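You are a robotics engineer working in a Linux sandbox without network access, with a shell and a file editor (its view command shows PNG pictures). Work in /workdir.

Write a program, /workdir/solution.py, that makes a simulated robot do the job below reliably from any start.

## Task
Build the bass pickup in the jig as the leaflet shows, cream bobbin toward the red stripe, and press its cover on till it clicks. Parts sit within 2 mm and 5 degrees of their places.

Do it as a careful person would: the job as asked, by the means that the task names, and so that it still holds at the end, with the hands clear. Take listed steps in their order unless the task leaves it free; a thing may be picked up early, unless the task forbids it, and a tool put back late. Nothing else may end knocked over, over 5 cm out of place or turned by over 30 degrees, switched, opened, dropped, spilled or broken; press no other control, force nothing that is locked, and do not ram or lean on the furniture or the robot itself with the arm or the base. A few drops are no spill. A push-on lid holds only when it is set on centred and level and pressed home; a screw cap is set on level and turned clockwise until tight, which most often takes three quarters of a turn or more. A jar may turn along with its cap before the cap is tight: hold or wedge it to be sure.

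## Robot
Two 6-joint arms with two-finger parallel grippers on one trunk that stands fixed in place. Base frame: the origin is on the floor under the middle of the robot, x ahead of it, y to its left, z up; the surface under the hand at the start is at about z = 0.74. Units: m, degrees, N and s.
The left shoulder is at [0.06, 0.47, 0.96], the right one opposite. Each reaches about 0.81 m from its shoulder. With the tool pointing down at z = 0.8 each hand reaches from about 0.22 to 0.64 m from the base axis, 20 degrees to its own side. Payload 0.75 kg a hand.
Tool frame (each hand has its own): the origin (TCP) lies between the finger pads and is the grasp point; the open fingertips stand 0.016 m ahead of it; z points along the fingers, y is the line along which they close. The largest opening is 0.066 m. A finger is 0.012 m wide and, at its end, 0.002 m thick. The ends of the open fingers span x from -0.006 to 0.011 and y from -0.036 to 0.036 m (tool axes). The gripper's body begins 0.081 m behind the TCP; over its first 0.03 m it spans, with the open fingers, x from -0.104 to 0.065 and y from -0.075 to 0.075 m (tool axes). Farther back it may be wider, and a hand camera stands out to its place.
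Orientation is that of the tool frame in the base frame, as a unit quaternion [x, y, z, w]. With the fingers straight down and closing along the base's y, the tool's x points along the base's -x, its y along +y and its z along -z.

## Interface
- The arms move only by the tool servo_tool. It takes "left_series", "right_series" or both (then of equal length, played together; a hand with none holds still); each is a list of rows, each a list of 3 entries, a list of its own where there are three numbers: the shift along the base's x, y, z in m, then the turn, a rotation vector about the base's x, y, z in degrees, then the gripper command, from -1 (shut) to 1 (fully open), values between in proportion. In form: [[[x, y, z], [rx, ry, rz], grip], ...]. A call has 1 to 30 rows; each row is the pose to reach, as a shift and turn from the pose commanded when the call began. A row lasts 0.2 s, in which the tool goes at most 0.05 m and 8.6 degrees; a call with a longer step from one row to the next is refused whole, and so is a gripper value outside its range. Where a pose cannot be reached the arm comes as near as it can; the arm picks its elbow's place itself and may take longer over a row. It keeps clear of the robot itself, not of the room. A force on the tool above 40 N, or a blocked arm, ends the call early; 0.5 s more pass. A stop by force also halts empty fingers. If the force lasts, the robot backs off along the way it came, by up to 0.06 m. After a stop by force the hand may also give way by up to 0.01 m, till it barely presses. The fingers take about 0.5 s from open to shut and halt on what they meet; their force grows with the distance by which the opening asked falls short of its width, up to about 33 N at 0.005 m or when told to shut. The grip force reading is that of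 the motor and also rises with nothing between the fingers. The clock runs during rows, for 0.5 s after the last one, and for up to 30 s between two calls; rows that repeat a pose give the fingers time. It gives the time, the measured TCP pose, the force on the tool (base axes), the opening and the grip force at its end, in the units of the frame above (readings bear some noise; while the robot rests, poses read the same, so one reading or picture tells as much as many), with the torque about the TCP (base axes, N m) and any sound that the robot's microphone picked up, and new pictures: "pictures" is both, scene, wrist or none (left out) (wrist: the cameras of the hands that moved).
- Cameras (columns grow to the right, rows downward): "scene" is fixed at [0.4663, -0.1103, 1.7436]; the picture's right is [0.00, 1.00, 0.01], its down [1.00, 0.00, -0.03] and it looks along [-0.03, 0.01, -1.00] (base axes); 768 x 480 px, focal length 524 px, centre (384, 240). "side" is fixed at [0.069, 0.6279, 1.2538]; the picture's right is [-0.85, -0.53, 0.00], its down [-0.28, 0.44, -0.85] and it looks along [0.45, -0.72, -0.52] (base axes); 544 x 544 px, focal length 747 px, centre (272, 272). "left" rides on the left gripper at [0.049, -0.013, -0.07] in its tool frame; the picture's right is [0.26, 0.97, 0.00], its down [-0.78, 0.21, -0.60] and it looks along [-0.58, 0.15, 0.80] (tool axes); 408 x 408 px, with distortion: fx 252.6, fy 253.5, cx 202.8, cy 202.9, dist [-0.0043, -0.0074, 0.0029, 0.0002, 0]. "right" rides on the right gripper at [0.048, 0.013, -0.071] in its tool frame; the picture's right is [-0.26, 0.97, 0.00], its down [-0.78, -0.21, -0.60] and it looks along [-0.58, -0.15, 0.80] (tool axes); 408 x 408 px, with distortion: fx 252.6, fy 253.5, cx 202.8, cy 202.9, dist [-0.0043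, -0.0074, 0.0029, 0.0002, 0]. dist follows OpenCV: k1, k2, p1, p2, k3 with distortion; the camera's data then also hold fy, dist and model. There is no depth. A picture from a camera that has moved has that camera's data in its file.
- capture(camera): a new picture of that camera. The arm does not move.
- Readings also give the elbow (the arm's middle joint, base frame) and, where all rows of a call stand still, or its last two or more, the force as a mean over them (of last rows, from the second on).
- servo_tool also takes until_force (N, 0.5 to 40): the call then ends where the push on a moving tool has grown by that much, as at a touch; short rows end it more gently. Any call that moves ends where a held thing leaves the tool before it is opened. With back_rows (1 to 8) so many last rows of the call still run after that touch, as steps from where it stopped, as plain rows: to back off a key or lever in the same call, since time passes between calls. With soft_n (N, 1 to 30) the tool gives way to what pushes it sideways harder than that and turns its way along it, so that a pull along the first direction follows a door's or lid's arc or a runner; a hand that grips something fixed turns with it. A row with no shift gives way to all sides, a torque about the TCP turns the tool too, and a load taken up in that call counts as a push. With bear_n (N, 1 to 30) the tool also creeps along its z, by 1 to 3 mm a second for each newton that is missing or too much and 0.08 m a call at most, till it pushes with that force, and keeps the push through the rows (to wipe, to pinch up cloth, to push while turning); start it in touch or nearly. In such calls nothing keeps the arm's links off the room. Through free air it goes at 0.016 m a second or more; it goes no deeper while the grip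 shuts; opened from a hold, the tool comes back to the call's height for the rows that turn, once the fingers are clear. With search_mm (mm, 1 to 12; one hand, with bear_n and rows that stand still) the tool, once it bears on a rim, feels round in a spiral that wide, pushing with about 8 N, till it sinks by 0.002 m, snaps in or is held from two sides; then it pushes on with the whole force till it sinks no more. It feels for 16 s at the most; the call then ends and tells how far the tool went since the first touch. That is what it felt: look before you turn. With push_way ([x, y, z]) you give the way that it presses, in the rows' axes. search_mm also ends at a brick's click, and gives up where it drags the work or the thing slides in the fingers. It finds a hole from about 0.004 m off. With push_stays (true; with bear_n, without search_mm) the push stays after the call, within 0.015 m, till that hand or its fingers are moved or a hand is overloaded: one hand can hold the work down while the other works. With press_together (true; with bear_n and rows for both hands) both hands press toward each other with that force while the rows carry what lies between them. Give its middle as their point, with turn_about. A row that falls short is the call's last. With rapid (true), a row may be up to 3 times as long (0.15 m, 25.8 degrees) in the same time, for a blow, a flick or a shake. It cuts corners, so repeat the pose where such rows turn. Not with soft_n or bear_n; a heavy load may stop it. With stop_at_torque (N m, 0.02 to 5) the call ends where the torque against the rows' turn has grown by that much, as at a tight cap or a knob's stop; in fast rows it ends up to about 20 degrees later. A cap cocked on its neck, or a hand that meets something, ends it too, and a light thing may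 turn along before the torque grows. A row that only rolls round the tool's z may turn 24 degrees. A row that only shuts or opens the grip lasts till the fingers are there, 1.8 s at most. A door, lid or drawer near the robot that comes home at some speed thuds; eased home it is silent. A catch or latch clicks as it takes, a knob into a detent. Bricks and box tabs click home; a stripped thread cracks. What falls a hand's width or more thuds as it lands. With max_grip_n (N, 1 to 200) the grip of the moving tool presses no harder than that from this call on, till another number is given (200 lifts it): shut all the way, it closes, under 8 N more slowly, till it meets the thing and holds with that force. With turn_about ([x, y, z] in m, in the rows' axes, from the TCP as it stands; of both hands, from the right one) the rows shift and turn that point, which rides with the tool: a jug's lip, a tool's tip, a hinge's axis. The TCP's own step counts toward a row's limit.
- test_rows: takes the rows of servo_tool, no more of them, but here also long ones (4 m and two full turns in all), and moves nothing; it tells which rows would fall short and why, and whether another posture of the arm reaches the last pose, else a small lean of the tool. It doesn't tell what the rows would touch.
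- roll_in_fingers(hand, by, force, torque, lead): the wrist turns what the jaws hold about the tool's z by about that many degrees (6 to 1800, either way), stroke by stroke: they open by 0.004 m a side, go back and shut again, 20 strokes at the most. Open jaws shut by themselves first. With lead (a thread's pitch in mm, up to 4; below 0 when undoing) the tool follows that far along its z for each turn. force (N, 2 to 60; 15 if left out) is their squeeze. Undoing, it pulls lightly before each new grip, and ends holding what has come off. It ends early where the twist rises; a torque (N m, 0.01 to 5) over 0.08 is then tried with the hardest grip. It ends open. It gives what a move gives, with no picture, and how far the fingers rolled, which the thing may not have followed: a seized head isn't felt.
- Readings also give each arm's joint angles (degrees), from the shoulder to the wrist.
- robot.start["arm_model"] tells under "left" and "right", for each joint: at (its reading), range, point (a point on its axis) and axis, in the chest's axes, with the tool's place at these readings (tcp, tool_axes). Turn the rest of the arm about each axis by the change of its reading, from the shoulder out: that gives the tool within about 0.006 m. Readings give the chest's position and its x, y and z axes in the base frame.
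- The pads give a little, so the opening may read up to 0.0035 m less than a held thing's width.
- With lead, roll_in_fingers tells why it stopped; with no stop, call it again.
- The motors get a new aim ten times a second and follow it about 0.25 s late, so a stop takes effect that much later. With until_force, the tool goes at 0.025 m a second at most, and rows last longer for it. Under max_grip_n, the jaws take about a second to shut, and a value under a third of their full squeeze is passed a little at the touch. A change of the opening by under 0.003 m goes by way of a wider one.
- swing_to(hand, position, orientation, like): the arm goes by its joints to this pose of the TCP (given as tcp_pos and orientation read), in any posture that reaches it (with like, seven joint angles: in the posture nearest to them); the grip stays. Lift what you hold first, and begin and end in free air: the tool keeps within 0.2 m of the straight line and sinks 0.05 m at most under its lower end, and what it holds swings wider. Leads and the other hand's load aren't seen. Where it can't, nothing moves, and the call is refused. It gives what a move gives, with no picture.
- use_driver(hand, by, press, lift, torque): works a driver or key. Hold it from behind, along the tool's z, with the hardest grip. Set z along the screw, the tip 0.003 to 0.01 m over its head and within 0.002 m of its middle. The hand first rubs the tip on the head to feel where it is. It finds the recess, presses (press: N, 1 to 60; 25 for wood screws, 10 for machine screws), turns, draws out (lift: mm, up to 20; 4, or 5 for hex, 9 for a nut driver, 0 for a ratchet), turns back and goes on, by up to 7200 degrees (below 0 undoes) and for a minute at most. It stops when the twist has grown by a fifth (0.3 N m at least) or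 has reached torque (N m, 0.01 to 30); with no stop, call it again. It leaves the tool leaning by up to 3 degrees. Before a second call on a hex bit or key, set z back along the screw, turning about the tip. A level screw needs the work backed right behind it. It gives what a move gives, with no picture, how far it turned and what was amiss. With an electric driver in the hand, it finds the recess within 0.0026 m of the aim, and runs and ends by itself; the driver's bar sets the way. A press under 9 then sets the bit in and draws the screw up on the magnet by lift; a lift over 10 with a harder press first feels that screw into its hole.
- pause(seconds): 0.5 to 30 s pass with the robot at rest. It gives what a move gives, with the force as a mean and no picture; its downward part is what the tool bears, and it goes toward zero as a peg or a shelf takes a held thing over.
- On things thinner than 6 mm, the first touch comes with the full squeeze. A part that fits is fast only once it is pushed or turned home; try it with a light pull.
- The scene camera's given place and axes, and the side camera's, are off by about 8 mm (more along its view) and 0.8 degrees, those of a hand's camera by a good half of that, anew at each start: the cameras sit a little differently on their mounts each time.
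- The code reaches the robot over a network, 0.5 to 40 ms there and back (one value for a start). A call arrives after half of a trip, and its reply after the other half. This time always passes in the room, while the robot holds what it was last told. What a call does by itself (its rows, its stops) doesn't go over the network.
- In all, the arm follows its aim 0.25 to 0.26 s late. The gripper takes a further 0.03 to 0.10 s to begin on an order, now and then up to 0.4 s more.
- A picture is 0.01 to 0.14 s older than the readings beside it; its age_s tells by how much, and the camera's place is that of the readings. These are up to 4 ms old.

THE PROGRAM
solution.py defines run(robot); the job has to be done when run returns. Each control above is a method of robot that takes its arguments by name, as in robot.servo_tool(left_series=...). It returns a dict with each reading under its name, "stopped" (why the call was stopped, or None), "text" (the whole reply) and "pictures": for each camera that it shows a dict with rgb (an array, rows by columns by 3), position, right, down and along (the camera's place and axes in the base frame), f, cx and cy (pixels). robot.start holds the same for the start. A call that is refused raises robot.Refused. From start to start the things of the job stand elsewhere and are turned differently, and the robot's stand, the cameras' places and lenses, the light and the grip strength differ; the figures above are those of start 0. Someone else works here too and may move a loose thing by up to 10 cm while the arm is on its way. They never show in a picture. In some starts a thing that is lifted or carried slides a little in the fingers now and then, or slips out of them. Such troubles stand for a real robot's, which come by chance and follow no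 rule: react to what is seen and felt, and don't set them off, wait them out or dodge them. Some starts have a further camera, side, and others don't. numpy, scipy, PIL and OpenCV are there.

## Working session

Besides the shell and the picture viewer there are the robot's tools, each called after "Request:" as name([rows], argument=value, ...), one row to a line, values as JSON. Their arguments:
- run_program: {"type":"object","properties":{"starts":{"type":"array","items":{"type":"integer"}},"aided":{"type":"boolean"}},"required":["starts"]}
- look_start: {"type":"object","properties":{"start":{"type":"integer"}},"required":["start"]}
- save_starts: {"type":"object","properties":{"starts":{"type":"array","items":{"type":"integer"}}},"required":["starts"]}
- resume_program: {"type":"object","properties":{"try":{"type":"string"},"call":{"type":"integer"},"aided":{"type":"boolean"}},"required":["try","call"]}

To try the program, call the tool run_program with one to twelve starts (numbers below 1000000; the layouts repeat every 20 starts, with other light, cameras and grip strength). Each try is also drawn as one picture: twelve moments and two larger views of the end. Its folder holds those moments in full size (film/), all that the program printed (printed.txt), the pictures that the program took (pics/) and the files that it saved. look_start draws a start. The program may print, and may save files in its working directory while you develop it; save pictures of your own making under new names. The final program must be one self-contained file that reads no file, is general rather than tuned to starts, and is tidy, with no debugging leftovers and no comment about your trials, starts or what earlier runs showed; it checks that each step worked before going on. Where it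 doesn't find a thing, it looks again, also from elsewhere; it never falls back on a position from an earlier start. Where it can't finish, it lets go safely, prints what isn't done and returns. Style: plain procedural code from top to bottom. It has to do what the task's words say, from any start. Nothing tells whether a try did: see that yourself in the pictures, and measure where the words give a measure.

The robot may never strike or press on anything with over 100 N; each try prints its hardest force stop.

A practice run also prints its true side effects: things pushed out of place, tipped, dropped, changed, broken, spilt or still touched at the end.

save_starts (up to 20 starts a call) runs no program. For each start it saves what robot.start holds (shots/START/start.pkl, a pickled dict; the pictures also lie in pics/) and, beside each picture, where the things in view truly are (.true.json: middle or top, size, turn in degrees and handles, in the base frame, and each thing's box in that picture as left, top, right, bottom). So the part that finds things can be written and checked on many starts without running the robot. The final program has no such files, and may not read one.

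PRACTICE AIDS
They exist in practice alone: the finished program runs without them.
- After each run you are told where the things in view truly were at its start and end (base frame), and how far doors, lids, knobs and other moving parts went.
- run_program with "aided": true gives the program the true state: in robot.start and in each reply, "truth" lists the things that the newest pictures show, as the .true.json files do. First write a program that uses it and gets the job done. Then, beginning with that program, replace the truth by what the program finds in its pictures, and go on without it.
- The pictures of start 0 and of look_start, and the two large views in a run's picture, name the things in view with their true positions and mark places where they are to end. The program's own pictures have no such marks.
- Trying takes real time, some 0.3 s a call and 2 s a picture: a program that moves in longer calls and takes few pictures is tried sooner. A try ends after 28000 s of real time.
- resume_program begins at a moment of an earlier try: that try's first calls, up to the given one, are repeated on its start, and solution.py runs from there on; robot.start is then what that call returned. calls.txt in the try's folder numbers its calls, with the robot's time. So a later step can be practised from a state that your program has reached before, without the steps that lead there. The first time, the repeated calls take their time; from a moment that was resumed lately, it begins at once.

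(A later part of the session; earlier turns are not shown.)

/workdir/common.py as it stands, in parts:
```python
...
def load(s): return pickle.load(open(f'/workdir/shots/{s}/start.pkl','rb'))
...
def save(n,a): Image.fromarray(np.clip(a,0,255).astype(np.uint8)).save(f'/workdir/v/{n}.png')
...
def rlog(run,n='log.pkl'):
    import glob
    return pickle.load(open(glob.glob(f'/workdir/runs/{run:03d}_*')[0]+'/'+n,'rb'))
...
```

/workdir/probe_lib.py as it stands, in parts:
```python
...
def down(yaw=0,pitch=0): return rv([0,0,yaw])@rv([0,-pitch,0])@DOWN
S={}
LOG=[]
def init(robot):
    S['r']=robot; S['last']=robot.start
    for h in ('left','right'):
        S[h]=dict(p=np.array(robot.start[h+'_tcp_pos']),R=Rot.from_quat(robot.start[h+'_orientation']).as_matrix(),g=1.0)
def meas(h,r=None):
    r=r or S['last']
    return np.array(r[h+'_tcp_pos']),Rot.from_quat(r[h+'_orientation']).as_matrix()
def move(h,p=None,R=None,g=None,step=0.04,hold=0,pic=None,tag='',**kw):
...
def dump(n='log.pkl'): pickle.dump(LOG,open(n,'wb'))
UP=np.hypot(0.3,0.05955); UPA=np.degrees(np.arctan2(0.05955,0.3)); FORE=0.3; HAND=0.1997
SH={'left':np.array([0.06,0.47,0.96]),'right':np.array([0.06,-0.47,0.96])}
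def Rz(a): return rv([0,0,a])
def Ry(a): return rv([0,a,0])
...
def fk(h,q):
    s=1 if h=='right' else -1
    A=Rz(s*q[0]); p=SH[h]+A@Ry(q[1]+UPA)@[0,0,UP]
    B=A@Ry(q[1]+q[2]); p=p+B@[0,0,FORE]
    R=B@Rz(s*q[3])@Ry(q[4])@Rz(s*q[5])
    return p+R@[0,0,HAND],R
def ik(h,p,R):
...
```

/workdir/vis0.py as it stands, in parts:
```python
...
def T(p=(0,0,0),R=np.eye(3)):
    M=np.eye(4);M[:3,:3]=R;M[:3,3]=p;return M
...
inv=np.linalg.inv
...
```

```bash
cd /workdir; cat > t3.py <<'E'
from vis0 import *
np.set_printoptions(suppress=True,linewidth=200,precision=2)
O=pickle.load(open('r5.pkl','rb'))
HE=inv(O[0][3])@O[0][4]
HEs=[inv(o[3])@o[4] for o in O];HE=T(np.mean([h[:3,3] for h in HEs],0),Rot.from_matrix([h[:3,:3] for h in HEs]).mean().as_matrix())
X=O[0][4]@O[0][5]
for tag,qc,q,Tm,C,M,o,F in O[1:]:
    j=int(tag[1]);A=C@inv(HE);B=X@inv(M)@inv(HE)
    qr=ik('right',A[:3,3],A[:3,:3]);qt=ik('right',B[:3,3],B[:3,:3])
    if int(tag[3:])%2==0 or j in(0,3): print(tag,'cmd %.2f read %.2f e %.2f'%(qc[j]-O[0][1][j],qr[j]-O[0][1][j],qr[j]-qc[j]),(B[:3,3]-A[:3,3])*1000,Rot.from_matrix(B[:3,:3]@A[:3,:3].T).as_rotvec(degrees=True))
E
python3 t3.py
```

```text
j0_0 cmd 0.20 read 0.56 e 0.36 [ 0.29  0.08 -0.63] [ 0.01  0.01 -0.04]
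j0_1 cmd 0.40 read 0.85 e 0.45 [ 0.78 -0.06 -0.71] [ 0.01  0.11 -0.03]
j0_2 cmd 0.60 read 0.93 e 0.33 [ 0.71  0.09 -0.52] [ 0.02  0.04 -0.02]
j0_3 cmd 0.80 read 0.98 e 0.18 [ 0.75  0.34 -0.37] [ 0.04  0.11 -0.02]
j0_4 cmd 1.00 read 1.32 e 0.32 [ 0.99  0.19 -0.46] [ 0.04 -0.02 -0.01]
j0_5 cmd 0.86 read 1.33 e 0.47 [ 1.01  0.11 -0.45] [ 0.04  0.   -0.01]
j0_6 cmd 0.71 read 1.30 e 0.58 [ 0.94  0.14 -0.42] [ 0.05  0.   -0.01]
j0_7 cmd 0.57 read 1.16 e 0.59 [ 0.77  0.1  -0.29] [ 0.    0.04 -0.  ]
j0_8 cmd 0.43 read 0.96 e 0.53 [ 0.87  0.39 -0.48] [ 0.04  0.11 -0.03]
j0_9 cmd 0.29 read 0.89 e 0.60 [ 0.69  0.15 -0.39] [ 0.    0.11 -0.02]
j0_10 cmd 0.14 read 0.84 e 0.70 [ 0.59  0.27 -0.4 ] [-0.01  0.11  0.01]
j0_11 cmd 0.00 read 0.72 e 0.72 [ 0.58  0.16 -0.53] [ 0.02  0.05 -0.01]
j0_12 cmd -0.14 read 0.58 e 0.72 [ 0.64 -0.15 -0.59] [0.02 0.1  0.01]
j0_13 cmd -0.29 read 0.42 e 0.71 [ 0.25  0.15 -0.72] [ 0.05  0.12 -0.02]
j0_14 cmd -0.43 read 0.35 e 0.78 [ 0.53  0.05 -0.73] [-0.01  0.18  0.01]
j0_15 cmd -0.57 read 0.06 e 0.63 [ 0.21 -0.13 -0.71] [ 0.02  0.11 -0.02]
j0_16 cmd -0.71 read -0.01 e 0.70 [ 0.16 -0.11 -0.74] [ 0.01  0.11 -0.01]
j0_17 cmd -0.86 read -0.14 e 0.72 [ 0.19 -0.16 -1.15] [-0.03  0.07  0.  ]
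j0_18 cmd -1.00 read -0.35 e 0.65 [ 0.02 -0.17 -1.11] [ 0.01  0.15 -0.01]
j0_19 cmd -0.86 read -0.36 e 0.50 [-0.07 -0.12 -1.03] [ 0.01  0.12 -0.01]
j0_20 cmd -0.71 read -0.32 e 0.39 [-0.07 -0.45 -0.93] [-0.01  0.16 -0.01]
j0_21 cmd -0.57 read -0.32 e 0.25 [-0.06 -0.4  -0.98] [ 0.01  0.13 -0.02]
j0_22 cmd -0.43 read -0.08 e 0.35 [ 0.13 -0.13 -1.05] [-0.02  0.08  0.  ]
j0_23 cmd -0.29 read 0.04 e 0.32 [ 0.17 -0.14 -0.91] [-0.    0.1  -0.02]
j0_24 cmd -0.14 read 0.20 e 0.34 [ 0.28 -0.03 -0.42] [ 0.01  0.14 -0.01]
j0_25 cmd 0.00 read 0.36 e 0.36 [ 0.3   0.15 -0.63] [-0.02  0.16 -0.01]
j0_26 cmd 0.14 read 0.36 e 0.22 [ 0.27  0.23 -0.72] [-0.03  0.13 -0.  ]
j0_27 cmd 0.29 read 0.54 e 0.26 [ 0.41  0.2  -0.58] [ 0.02  0.04 -0.01]
j0_28 cmd 0.43 read 0.63 e 0.20 [ 0.34  0.14 -0.66] [ 0.03  0.04 -0.01]
j0_29 cmd 0.57 read 0.70 e 0.13 [ 0.56  0.17 -0.63] [ 0.02  0.09 -0.  ]
j0_30 cmd 0.71 read 0.82 e 0.11 [ 0.81  0.01 -0.51] [ 0.01  0.19 -0.01]
j0_31 cmd 0.86 read 1.08 e 0.22 [ 0.79  0.36 -0.16] [ 0.05  0.02 -0.02]
j0_32 cmd 1.00 read 1.39 e 0.39 [ 0.86  0.39 -0.21] [0.01 0.05 0.02]
j0_33 cmd 0.00 read 0.73 e 0.73 [ 0.29  0.21 -0.43] [0.01 0.06 0.03]
j1_0 cmd 0.40 read -0.23 e -0.63 [ 0.4   0.02 -0.54] [-0.    0.08 -0.01]
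j1_2 cmd 1.20 read 0.23 e -0.97 [ 0.13  0.08 -0.42] [0.08 0.08 0.02]
j1_4 cmd 2.00 read 1.19 e -0.81 [-0.39  0.52 -0.18] [0.12 0.11 0.07]
j1_6 cmd 1.43 read 1.22 e -0.21 [-0.54  0.6  -0.38] [0.1  0.14 0.09]
j1_8 cmd 0.86 read 1.22 e 0.37 [-0.56  0.57 -0.39] [0.09 0.09 0.1 ]
j1_10 cmd 0.29 read 1.23 e 0.95 [-0.57  0.5  -0.32] [0.08 0.11 0.09]
j1_12 cmd -0.29 read 1.20 e 1.49 [-0.48  0.36 -0.33] [-0.    0.09  0.04]
j1_14 cmd -0.86 read 1.10 e 1.96 [-0.47  0.57 -0.37] [0.04 0.11 0.07]
j1_16 cmd -1.43 read 0.34 e 1.77 [ 0.05  0.07 -0.49] [0.03 0.04 0.03]
j1_18 cmd -2.00 read -0.19 e 1.81 [ 0.29 -0.01 -0.57] [0.01 0.04 0.01]
j1_20 cmd -1.43 read -0.28 e 1.15 [ 0.61 -0.02 -0.71] [-0.    0.09 -0.01]
j1_22 cmd -0.86 read -0.29 e 0.57 [ 0.7  -0.   -0.62] [ 0.01  0.09 -0.04]
j1_24 cmd -0.29 read -0.35 e -0.06 [ 0.64  0.04 -0.87] [ 0.04  0.11 -0.01]
j1_26 cmd 0.29 read -0.33 e -0.62 [ 0.71  0.09 -0.74] [ 0.    0.09 -0.01]
j1_28 cmd 0.86 read 0.12 e -0.74 [ 0.04  0.21 -0.55] [0.01 0.08 0.02]
j1_30 cmd 1.43 read 0.88 e -0.55 [-0.3   0.26 -0.53] [0.11 0.07 0.03]
j1_32 cmd 2.00 read 1.28 e -0.72 [-0.3   0.87  0.07] [0.14 0.01 0.03]
j2_0 cmd 0.50 read 0.30 e -0.20 [-0.67  0.52 -0.46] [0.1  0.09 0.1 ]
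j2_2 cmd 1.50 read 1.03 e -0.47 [-0.88  0.83 -0.24] [0.14 0.12 0.11]
j2_4 cmd 2.50 read 1.77 e -0.73 [-1.39  1.12 -0.11] [0.16 0.06 0.16]
j2_6 cmd 1.79 read 1.85 e 0.07 [-1.51  1.26  0.03] [0.18 0.12 0.17]
j2_8 cmd 1.07 read 1.84 e 0.77 [-1.21  1.19 -0.07] [0.14 0.14 0.16]
j2_10 cmd 0.36 read 1.29 e 0.94 [-1.1   1.04 -0.2 ] [0.11 0.07 0.14]
j2_12 cmd -0.36 read 0.22 e 0.57 [-0.57  0.45 -0.33] [0.08 0.1  0.07]
j2_14 cmd -1.07 read -0.50 e 0.57 [-0.16  0.34 -0.6 ] [0.05 0.07 0.04]
j2_16 cmd -1.79 read -1.12 e 0.66 [ 0.04 -0.03 -0.52] [ 0.01  0.1  -0.01]
j2_18 cmd -2.50 read -1.49 e 1.01 [ 0.56 -0.2  -0.67] [-0.07  0.16 -0.01]
j2_20 cmd -1.79 read -1.55 e 0.23 [ 0.49 -0.31 -0.6 ] [-0.05  0.1  -0.02]
j2_22 cmd -1.07 read -1.09 e -0.02 [ 0.4  -0.29 -0.65] [ 0.03  0.03 -0.01]
j2_24 cmd -0.36 read -0.60 e -0.24 [ 0.15  0.14 -0.54] [0.   0.04 0.02]
j2_26 cmd 0.36 read 0.10 e -0.26 [-0.14  0.38 -0.52] [0.08 0.05 0.05]
j2_28 cmd 1.07 read 0.89 e -0.18 [-0.55  0.74 -0.12] [0.09 0.08 0.09]
j2_30 cmd 1.79 read 1.47 e -0.31 [-1.2   0.99  0.03] [ 0.16 -0.01  0.1 ]
j2_32 cmd 2.50 read 2.41 e -0.09 [-1.23  1.47  0.18] [0.17 0.09 0.17]
j3_0 cmd 0.50 read -1.74 e -2.24 [-0.29  0.46 -0.22] [0.1  0.05 0.05]
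j3_1 cmd 1.00 read -0.93 e -1.93 [-0.27  0.68 -0.34] [0.07 0.06 0.03]
j3_2 cmd 1.50 read -0.92 e -2.42 [-0.18  0.41 -0.59] [0.04 0.08 0.03]
j3_3 cmd 2.00 read -0.61 e -2.61 [-0.19  0.57 -0.37] [0.09 0.02 0.03]
j3_4 cmd 2.50 read 0.07 e -2.43 [-0.14  0.31 -0.26] [0.07 0.05 0.01]
j3_5 cmd 2.14 read 0.14 e -2.01 [-0.21  0.27 -0.22] [ 0.06 -0.01 -0.  ]
j3_6 cmd 1.79 read -0.06 e -1.85 [-0.23  0.5  -0.33] [0.08 0.01 0.01]
j3_7 cmd 1.43 read -0.35 e -1.78 [ 0.14  0.79 -0.16] [ 0.13  0.11 -0.03]
j3_8 cmd 1.07 read -0.74 e -1.81 [-0.04  0.49 -0.26] [0.04 0.07 0.02]
j3_9 cmd 0.71 read -1.25 e -1.96 [-0.13  0.38 -0.24] [0.06 0.09 0.01]
j3_10 cmd 0.36 read -1.66 e -2.01 [-0.15  0.39 -0.29] [0.06 0.06 0.05]
j3_11 cmd 0.00 read -1.94 e -1.94 [-0.11  0.33 -0.17] [0.06 0.09 0.04]
j3_12 cmd -0.36 read -2.21 e -1.85 [-0.3   0.39 -0.14] [0.09 0.06 0.05]
j3_13 cmd -0.71 read -2.39 e -1.68 [-0.25 -0.01 -0.42] [0.08 0.02 0.04]
j3_14 cmd -1.07 read -2.86 e -1.79 [-0.61  0.44 -0.27] [0.15 0.13 0.08]
j3_15 cmd -1.43 read -3.22 e -1.79 [-0.64  0.56 -0.5 ] [0.06 0.1  0.08]
j3_16 cmd -1.79 read -3.73 e -1.95 [-0.36  0.43 -0.18] [0.08 0.14 0.1 ]
j3_17 cmd -2.14 read -3.74 e -1.60 [-0.37  0.39 -0.22] [0.09 0.12 0.09]
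j3_18 cmd -2.50 read -4.33 e -1.83 [-0.63  0.31 -0.6 ] [0.1  0.07 0.11]
j3_19 cmd -2.14 read -4.16 e -2.02 [-0.43  0.39 -0.48] [0.06 0.15 0.11]
j3_20 cmd -1.79 read -4.07 e -2.28 [-0.39  0.38 -0.38] [0.09 0.17 0.1 ]
j3_21 cmd -1.43 read -3.55 e -2.12 [-0.4   0.32 -0.41] [0.11 0.09 0.09]
j3_22 cmd -1.07 read -3.54 e -2.47 [-0.48  0.39 -0.41] [0.1  0.1  0.09]
j3_23 cmd -0.71 read -3.07 e -2.35 [-0.35  0.37 -0.46] [0.05 0.13 0.09]
j3_24 cmd -0.36 read -2.53 e -2.17 [-0.1   0.29 -0.43] [0.   0.16 0.09]
j3_25 cmd 0.00 read -2.50 e -2.50 [-0.17  0.39 -0.4 ] [0.05 0.12 0.06]
j3_26 cmd 0.36 read -1.92 e -2.28 [-0.17  0.32 -0.33] [0.05 0.06 0.04]
j3_27 cmd 0.71 read -1.45 e -2.17 [ 0.02  0.51 -0.48] [0.04 0.09 0.03]
j3_28 cmd 1.07 read -1.41 e -2.48 [-0.02  0.49 -0.5 ] [0.09 0.04 0.01]
j3_29 cmd 1.43 read -0.93 e -2.36 [ 0.14  0.47 -0.44] [ 0.03 -0.02 -0.  ]
j3_30 cmd 1.79 read -0.66 e -2.44 [ 0.33 -0.04 -0.49] [-0.03 -0.03  0.02]
j3_31 cmd 2.14 read -0.37 e -2.51 [ 0.37  0.34 -0.27] [ 0.02  0.07 -0.01]
j3_32 cmd 2.50 read 0.06 e -2.44 [ 0.13  0.5  -0.38] [ 0.05  0.04 -0.02]
j3_33 cmd 0.00 read -1.87 e -1.87 [-0.41  0.34 -0.38] [0.07 0.13 0.03]
j4_0 cmd 0.50 read 0.34 e -0.16 [-0.4   0.31 -0.37] [0.04 0.1  0.06]
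j4_2 cmd 1.50 read 1.25 e -0.25 [-0.32  0.13 -0.44] [0.11 0.06 0.05]
j4_4 cmd 2.50 read 2.81 e 0.31 [-0.43  0.7  -0.08] [0.15 0.1  0.07]
j4_6 cmd 1.79 read 2.38 e 0.59 [-0.16  0.41 -0.39] [0.12 0.04 0.05]
j4_8 cmd 1.07 read 1.61 e 0.53 [-0.33  0.58 -0.46] [0.1  0.14 0.06]
j4_10 cmd 0.36 read 1.08 e 0.72 [-0.3   0.36 -0.31] [0.12 0.09 0.06]
j4_12 cmd -0.36 read 0.39 e 0.75 [-0.03  0.35 -0.47] [0.05 0.15 0.03]
j4_14 cmd -1.07 read -0.92 e 0.16 [-0.19  0.28 -0.59] [-0.03  0.08  0.03]
j4_16 cmd -1.79 read -1.43 e 0.36 [ 0.15 -0.23 -0.74] [-0.09  0.08 -0.03]
j4_18 cmd -2.50 read -1.87 e 0.63 [ 0.07 -0.02 -0.6 ] [-0.05  0.13  0.03]
j4_20 cmd -1.79 read -1.96 e -0.17 [ 0.18  0.17 -0.77] [-0.07  0.16  0.01]
j4_22 cmd -1.07 read -1.36 e -0.29 [ 0.14  0.17 -0.72] [-0.03  0.11 -0.  ]
j4_24 cmd -0.36 read -0.60 e -0.24 [ 0.09  0.13 -0.52] [-0.03  0.13  0.02]
j4_26 cmd 0.36 read -0.01 e -0.37 [-0.03  0.72 -0.41] [0.04 0.05 0.05]
j4_28 cmd 1.07 read 0.95 e -0.12 [-0.51  0.29 -0.27] [0.13 0.03 0.04]
j4_30 cmd 1.79 read 1.44 e -0.35 [-0.08  0.86 -0.46] [0.14 0.2  0.07]
j4_32 cmd 2.50 read 2.56 e 0.06 [-0.3   0.74 -0.12] [0.21 0.04 0.07]
j5_0 cmd 0.50 read 2.11 e 1.61 [ 0.08  0.49 -0.38] [ 0.07 -0.    0.04]
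j5_2 cmd 1.50 read 3.20 e 1.70 [ 0.02  0.4  -0.41] [0.11 0.09 0.1 ]
j5_4 cmd 2.50 read 4.40 e 1.90 [-0.25  0.55 -0.36] [0.09 0.12 0.06]
j5_6 cmd 1.79 read 4.28 e 2.49 [-0.18  0.59 -0.44] [0.07 0.18 0.05]
j5_8 cmd 1.07 read 3.30 e 2.22 [-0.11  0.41 -0.48] [0.08 0.1  0.06]
j5_10 cmd 0.36 read 2.54 e 2.19 [-0.17  0.12 -0.46] [ 0.03  0.27 -0.06]
j5_12 cmd -0.36 read 2.06 e 2.41 [-0.16  0.44 -0.38] [0.05 0.13 0.04]
j5_14 cmd -1.07 read 1.64 e 2.71 [-0.06  0.28 -0.31] [0.05 0.04 0.02]
j5_16 cmd -1.79 read 0.35 e 2.14 [ 0.14  0.36 -0.51] [0.04 0.01 0.  ]
j5_18 cmd -2.50 read -0.52 e 1.98 [ 0.23  0.04 -0.37] [ 0.    0.02 -0.  ]
j5_20 cmd -1.79 read 0.15 e 1.93 [ 0.08  0.23 -0.4 ] [-0.01 -0.    0.03]
j5_22 cmd -1.07 read 0.87 e 1.95 [ 0.13  0.18 -0.42] [0.04 0.1  0.04]
j5_24 cmd -0.36 read 1.34 e 1.70 [-0.15  0.14 -0.45] [0.03 0.02 0.03]
j5_26 cmd 0.36 read 2.24 e 1.88 [ 0.04  0.27 -0.44] [0.06 0.04 0.07]
j5_28 cmd 1.07 read 2.82 e 1.75 [ 0.04  0.31 -0.46] [0.05 0.1  0.03]
j5_30 cmd 1.79 read 3.27 e 1.49 [-0.05  0.56 -0.51] [0.06 0.08 0.03]
j5_32 cmd 2.50 read 4.42 e 1.92 [-0.47  0.29 -0.3 ] [0.1  0.1  0.04]
```

```bash
cd /workdir; cat probe_lib.py > solution.py; cat >> solution.py <<'E'
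def run(robot):
    init(robot)
    move('left',[0.25,0.35,1.0],down(0))
    h='right'
    move(h,[0.45,-0.16,0.9],down(-90,-25))
    move(h,[0.475,-0.135,0.87],down(-90,-25),tag='s')
    q0=ik(h,S[h]['p'],S[h]['R'])
    for i in range(40): move(h,tag='rest')
    for i in range(20):
        r=robot.pause(seconds=0.7); LOG.append(dict(LOG[-1],r=r,tag='pause'))
    for a in np.r_[np.arange(0,3,.03),np.arange(3,-2,-.03)]:
        move(h,*fk(h,q0+a),tag='ramp')
    for a in np.r_[np.arange(-2,3,.25),np.arange(3,-2,-.25)]:
        move(h,*fk(h,q0+a),tag='ramp2',step=0.0005)
    for a in (2,-2,2,-2):
        move(h,*fk(h,q0+a),tag='step')
        for i in range(12): move(h,tag='rest2')
    dump()
    print('\n'*300)
E
cat >> common.py <<'E'
def plot(name,series,w=1500,h=170):
    out=[]
    for lab,ys in series:
        a=np.full((h,w,3),255,np.uint8);ys=[np.asarray(y,float) for y in ys];lo=min(np.nanmin(y) for y in ys);hi=max(np.nanmax(y) for y in ys)+1e-9
        for y,col in zip(ys,[(0,0,200),(220,0,0),(0,150,0),(200,140,0),(150,0,150),(0,150,150)]):
            P=np.c_[np.linspace(50,w-5,len(y)),h-8-(y-lo)/(hi-lo)*(h-16)];P=P[np.isfinite(P[:,1])]
            cv2.polylines(a,[(P*16).astype(np.int32)],False,col,1,cv2.LINE_AA,4)
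        if lo<0<hi: z=int(h-8+lo/(hi-lo)*(h-16)); a[z,50::3]=150
        for t,y in((f'{hi:.2f}',14),(f'{lo:.2f}',h-6),(lab,h//2)): cv2.putText(a,t,(2,y),0,.42,(0,0,0),1)
        a[-1]=0;out.append(a)
    save(name,np.vstack(out))
E
```

```text
(no output)
```

Request:
run_program(starts=[17], aided=true)

```text
start 17: the program ran to its end; ended at 406 s after 422 calls; force stops 0; side effects: none; picture: runs/006_start17/film.png
truly, at the start (base frame, m): pickup base plate middle [0.35, -0.243, 0.748], turned -93.0 degrees; ferrite bar middle [0.466, -0.345, 0.757], turned -87.0 degrees; spacer strip middle [0.501, -0.343, 0.757], turned -87.0 degrees; spacer strip middle [0.532, -0.342, 0.757], turned -87.0 degrees; cream bobbin middle [0.457, 0.042, 0.746], turned 89.0 degrees; gold pole piece middle [0.379, -0.16, 0.752], turned 132.0 degrees; gold pole piece middle [0.446, 0.15, 0.752], turned -128.0 degrees; gold pole piece middle [0.4, -0.087, 0.752], turned 159.0 degrees; gold pole piece middle [0.408, -0.048, 0.752], turned -140.0 degrees; gold pole piece middle [0.564, 0.006, 0.752], turned 124.0 degrees; black bobbin middle [0.504, 0.035, 0.746], turned 86.0 degrees; silver pole piece middle [0.592, 0.101, 0.752], turned 146.0 degrees; silver pole piece middle [0.568, -0.15, 0.752], turned -31.0 degrees; silver pole piece middle [0.294, -0.01, 0.752], turned -103.0 degrees; silver pole piece middle [0.313, -0.095, 0.752], turned -175.0 degrees; silver pole piece middle [0.427, -0.134, 0.752], turned -108.0 degrees
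truly, at the end (base frame, m): pickup base plate middle [0.35, -0.243, 0.748], turned -93.0 degrees; ferrite bar middle [0.466, -0.345, 0.757], turned -87.0 degrees; spacer strip middle [0.501, -0.343, 0.757], turned -87.0 degrees; spacer strip middle [0.532, -0.342, 0.757], turned -87.0 degrees; cream bobbin middle [0.457, 0.042, 0.746], turned 89.0 degrees; gold pole piece middle [0.379, -0.16, 0.752], turned 132.0 degrees; gold pole piece middle [0.446, 0.15, 0.752], turned -128.0 degrees; gold pole piece middle [0.4, -0.087, 0.752], turned 159.0 degrees; gold pole piece middle [0.408, -0.048, 0.752], turned -140.0 degrees; gold pole piece middle [0.564, 0.006, 0.752], turned 124.0 degrees; black bobbin middle [0.504, 0.035, 0.746], turned 86.0 degrees; silver pole piece middle [0.592, 0.101, 0.752], turned 146.0 degrees; silver pole piece middle [0.568, -0.15, 0.752], turned -31.0 degrees; silver pole piece middle [0.294, -0.01, 0.752], turned -103.0 degrees; silver pole piece middle [0.313, -0.095, 0.752], turned -175.0 degrees; silver pole piece middle [0.427, -0.134, 0.752], turned -108.0 degrees
, 106.7] None
rest2 right t 397.7 cmd [ 0.5061 -0.1465  0.8993] err mm [ -6.2  -6.9 -25.5] rot [-2.64  2.82 -0.28] F [1.9, 1.0, -3.1] w 0.066 0.0 q [29.2, 33.2, 0.0, 80.7, 23.0, 53.1, 106.7] None
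rest2 right t 398.4 cmd [ 0.5061 -0.1465  0.8993] err mm [ -6.   -6.8 -25.1] rot [-2.64  2.82 -0.28] F [0.8, 0.6, -1.5] w 0.066 0.1 q [29.2, 33.2, 0.0, 80.7, 23.0, 53.1, 106.7] None
rest2 right t 399.1 cmd [ 0.5061 -0.1465  0.8993] err mm [ -5.7  -6.3 -24.4] rot [-2.62  2.84 -0.36] F [1.1, 0.5, -2.1] w 0.066 0.0 q [29.2, 33.1, 0.0, 80.6, 23.0, 53.0, 106.7] None
rest2 right t 399.9 cmd [ 0.5061 -0.1465  0.8993] err mm [ -5.5  -6.2 -24. ] rot [-2.55  2.72 -0.22] F [0.9, 1.0, -2.6] w 0.066 0.1 q [29.2, 33.1, 0.0, 80.6, 23.0, 53.0, 106.7] None
rest2 right t 400.6 cmd [ 0.5061 -0.1465  0.8993] err mm [ -5.3  -6.5 -23.6] rot [-2.55  2.72 -0.22] F [1.6, 1.8, -3.1] w 0.066 0.0 q [29.1, 33.1, 0.0, 80.6, 23.0, 53.0, 106.7] None
rest2 right t 401.3 cmd [ 0.5061 -0.1465  0.8993] err mm [ -5.1  -6.4 -23.2] rot [-2.55  2.57 -0.25] F [1.2, -0.2, -2.3] w 0.066 0.0 q [29.1, 33.1, 0.0, 80.6, 23.0, 53.0, 106.7] None
rest2 right t 402.1 cmd [ 0.5061 -0.1465  0.8993] err mm [ -4.8  -6.1 -23.1] rot [-2.55  2.57 -0.25] F [2.8, 0.6, -1.7] w 0.066 0.0 q [29.1, 33.0, 0.0, 80.5, 23.0, 53.0, 106.7] None
rest2 right t 402.8 cmd [ 0.5061 -0.1465  0.8993] err mm [ -4.6  -6.1 -22.7] rot [-2.45  2.5  -0.35] F [1.0, 0.7, -2.8] w 0.066 0.1 q [29.1, 33.0, 0.0, 80.5, 23.0, 53.0, 106.7] None
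rest2 right t 403.5 cmd [ 0.5061 -0.1465  0.8993] err mm [ -4.7  -6.2 -22.3] rot [-2.47  2.49 -0.27] F [2.0, 1.7, -2.4] w 0.066 0.1 q [29.1, 33.0, 0.0, 80.5, 23.0, 53.0, 106.7] None
rest2 right t 404.2 cmd [ 0.5061 -0.1465  0.8993] err mm [ -4.5  -6.2 -22. ] rot [-2.39  2.41 -0.28] F [2.0, 1.7, -3.0] w 0.066 0.1 q [29.1, 33.0, 0.0, 80.5, 23.0, 53.0, 106.7] None
rest2 right t 405.0 cmd [ 0.5061 -0.1465  0.8993] err mm [ -4.3  -5.9 -21.7] rot [-2.39  2.41 -0.28] F [2.0, 1.8, -2.3] w 0.066 0.0 q [29.1, 33.0, 0.0, 80.5, 23.0, 53.0, 106.7] None
rest2 right t 405.7 cmd [ 0.5061 -0.1465  0.8993] err mm [ -4.1  -5.9 -21.4] rot [-2.47  2.33 -0.3 ] F [1.4, 1.3, -1.1] w 0.066 0.1 q [29.1, 32.9, 0.0, 80.4, 23.0, 53.0, 106.7] None
```

```bash
cd /workdir; cat > t4.py <<'E'
from vis0 import *
import sys
np.set_printoptions(suppress=True,linewidth=200,precision=3)
def jac(h,q):
    p,R=fk(h,q);J=[]
    for i in range(6):
        d=np.zeros(6);d[i]=1e-3;p1,R1=fk(h,q+d);J.append(np.r_[p1-p,Rot.from_matrix(R1@R.T).as_rotvec()]/np.radians(1e-3))
    return np.array(J).T
def qest(h,r):
    q0=np.delete(r[h+'_joint angles'],2);mp,mR=meas(h,r);s=1 if h=='right' else -1
    def f(q):
        p,R=fk(h,q);el=SH[h]+Rz(s*q[0])@Ry(q[1]+UPA)@[0,0,UP]
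        return np.r_[(p-mp)/1e-4,Rot.from_matrix(R@mR.T).as_rotvec(degrees=True)/.05,(q-q0)/.04,(el-r[h+'_elbow'])/1e-4]
    o=least_squares(f,q0);return o.x,o.fun
if __name__=='__main__':
    L=rlog(int(sys.argv[1]))[2:];h='right'
    o=[qest(h,l['r']) for l in L];Q=np.array([a for a,b in o]);F=np.array([b for a,b in o]);print(F.mean(0),F.std(0))
    C=np.array([ik(h,l['p'],l['R']) for l in L])
    tau=np.array([jac(h,q).T@np.r_[l['r'][h+'_wrist_force'],l['r'][h+'_moment']] for q,l in zip(Q,L)])
    plot('a',[(f'q{j}',[Q[:,j]-Q[:,j].mean(),C[:,j]-C[:,j].mean()]) for j in range(6)],h=200)
    S_=[]
    for j in range(6):
        e=(Q-C)[:,j];k,b=np.polyfit(e,tau[:,j],1);print(j,'K Nm/deg',k,'bias',-b/k,'res',np.std(tau[:,j]-k*e-b));S_.append((f'e{j}',[e,(tau[:,j]-b)/k][:2 if j<3 else 1]))
    plot('b',S_,h=200)
E
python3 t4.py 6
```

```text
[-0.101 -0.047 -0.02   0.767 -0.15   0.479 -0.06  -0.017  0.11  -0.218 -0.019  0.423  0.221 -0.208 -0.086] [0.741 0.876 0.939 0.778 0.858 0.655 0.863 0.94  0.932 0.716 0.704 0.466 2.438 2.373 2.539]
0 K Nm/deg 0.3828396610797894 bias 0.22690536627148278 res 0.3357015339347103
1 K Nm/deg 0.6450326195575087 bias 0.049485103568288634 res 0.5477077847972358
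2 K Nm/deg 0.49885254486506553 bias -0.2367021680495192 res 0.8767132437279491
3 K Nm/deg -0.12465142892019203 bias -2.001653415085993 res 0.1257437605795056
4 K Nm/deg -0.014187173067694426 bias 7.221137613221621 res 0.4700750390589367
5 K Nm/deg 0.01666166923545195 bias 1.4740245877790572 res 0.0267110590456337
```

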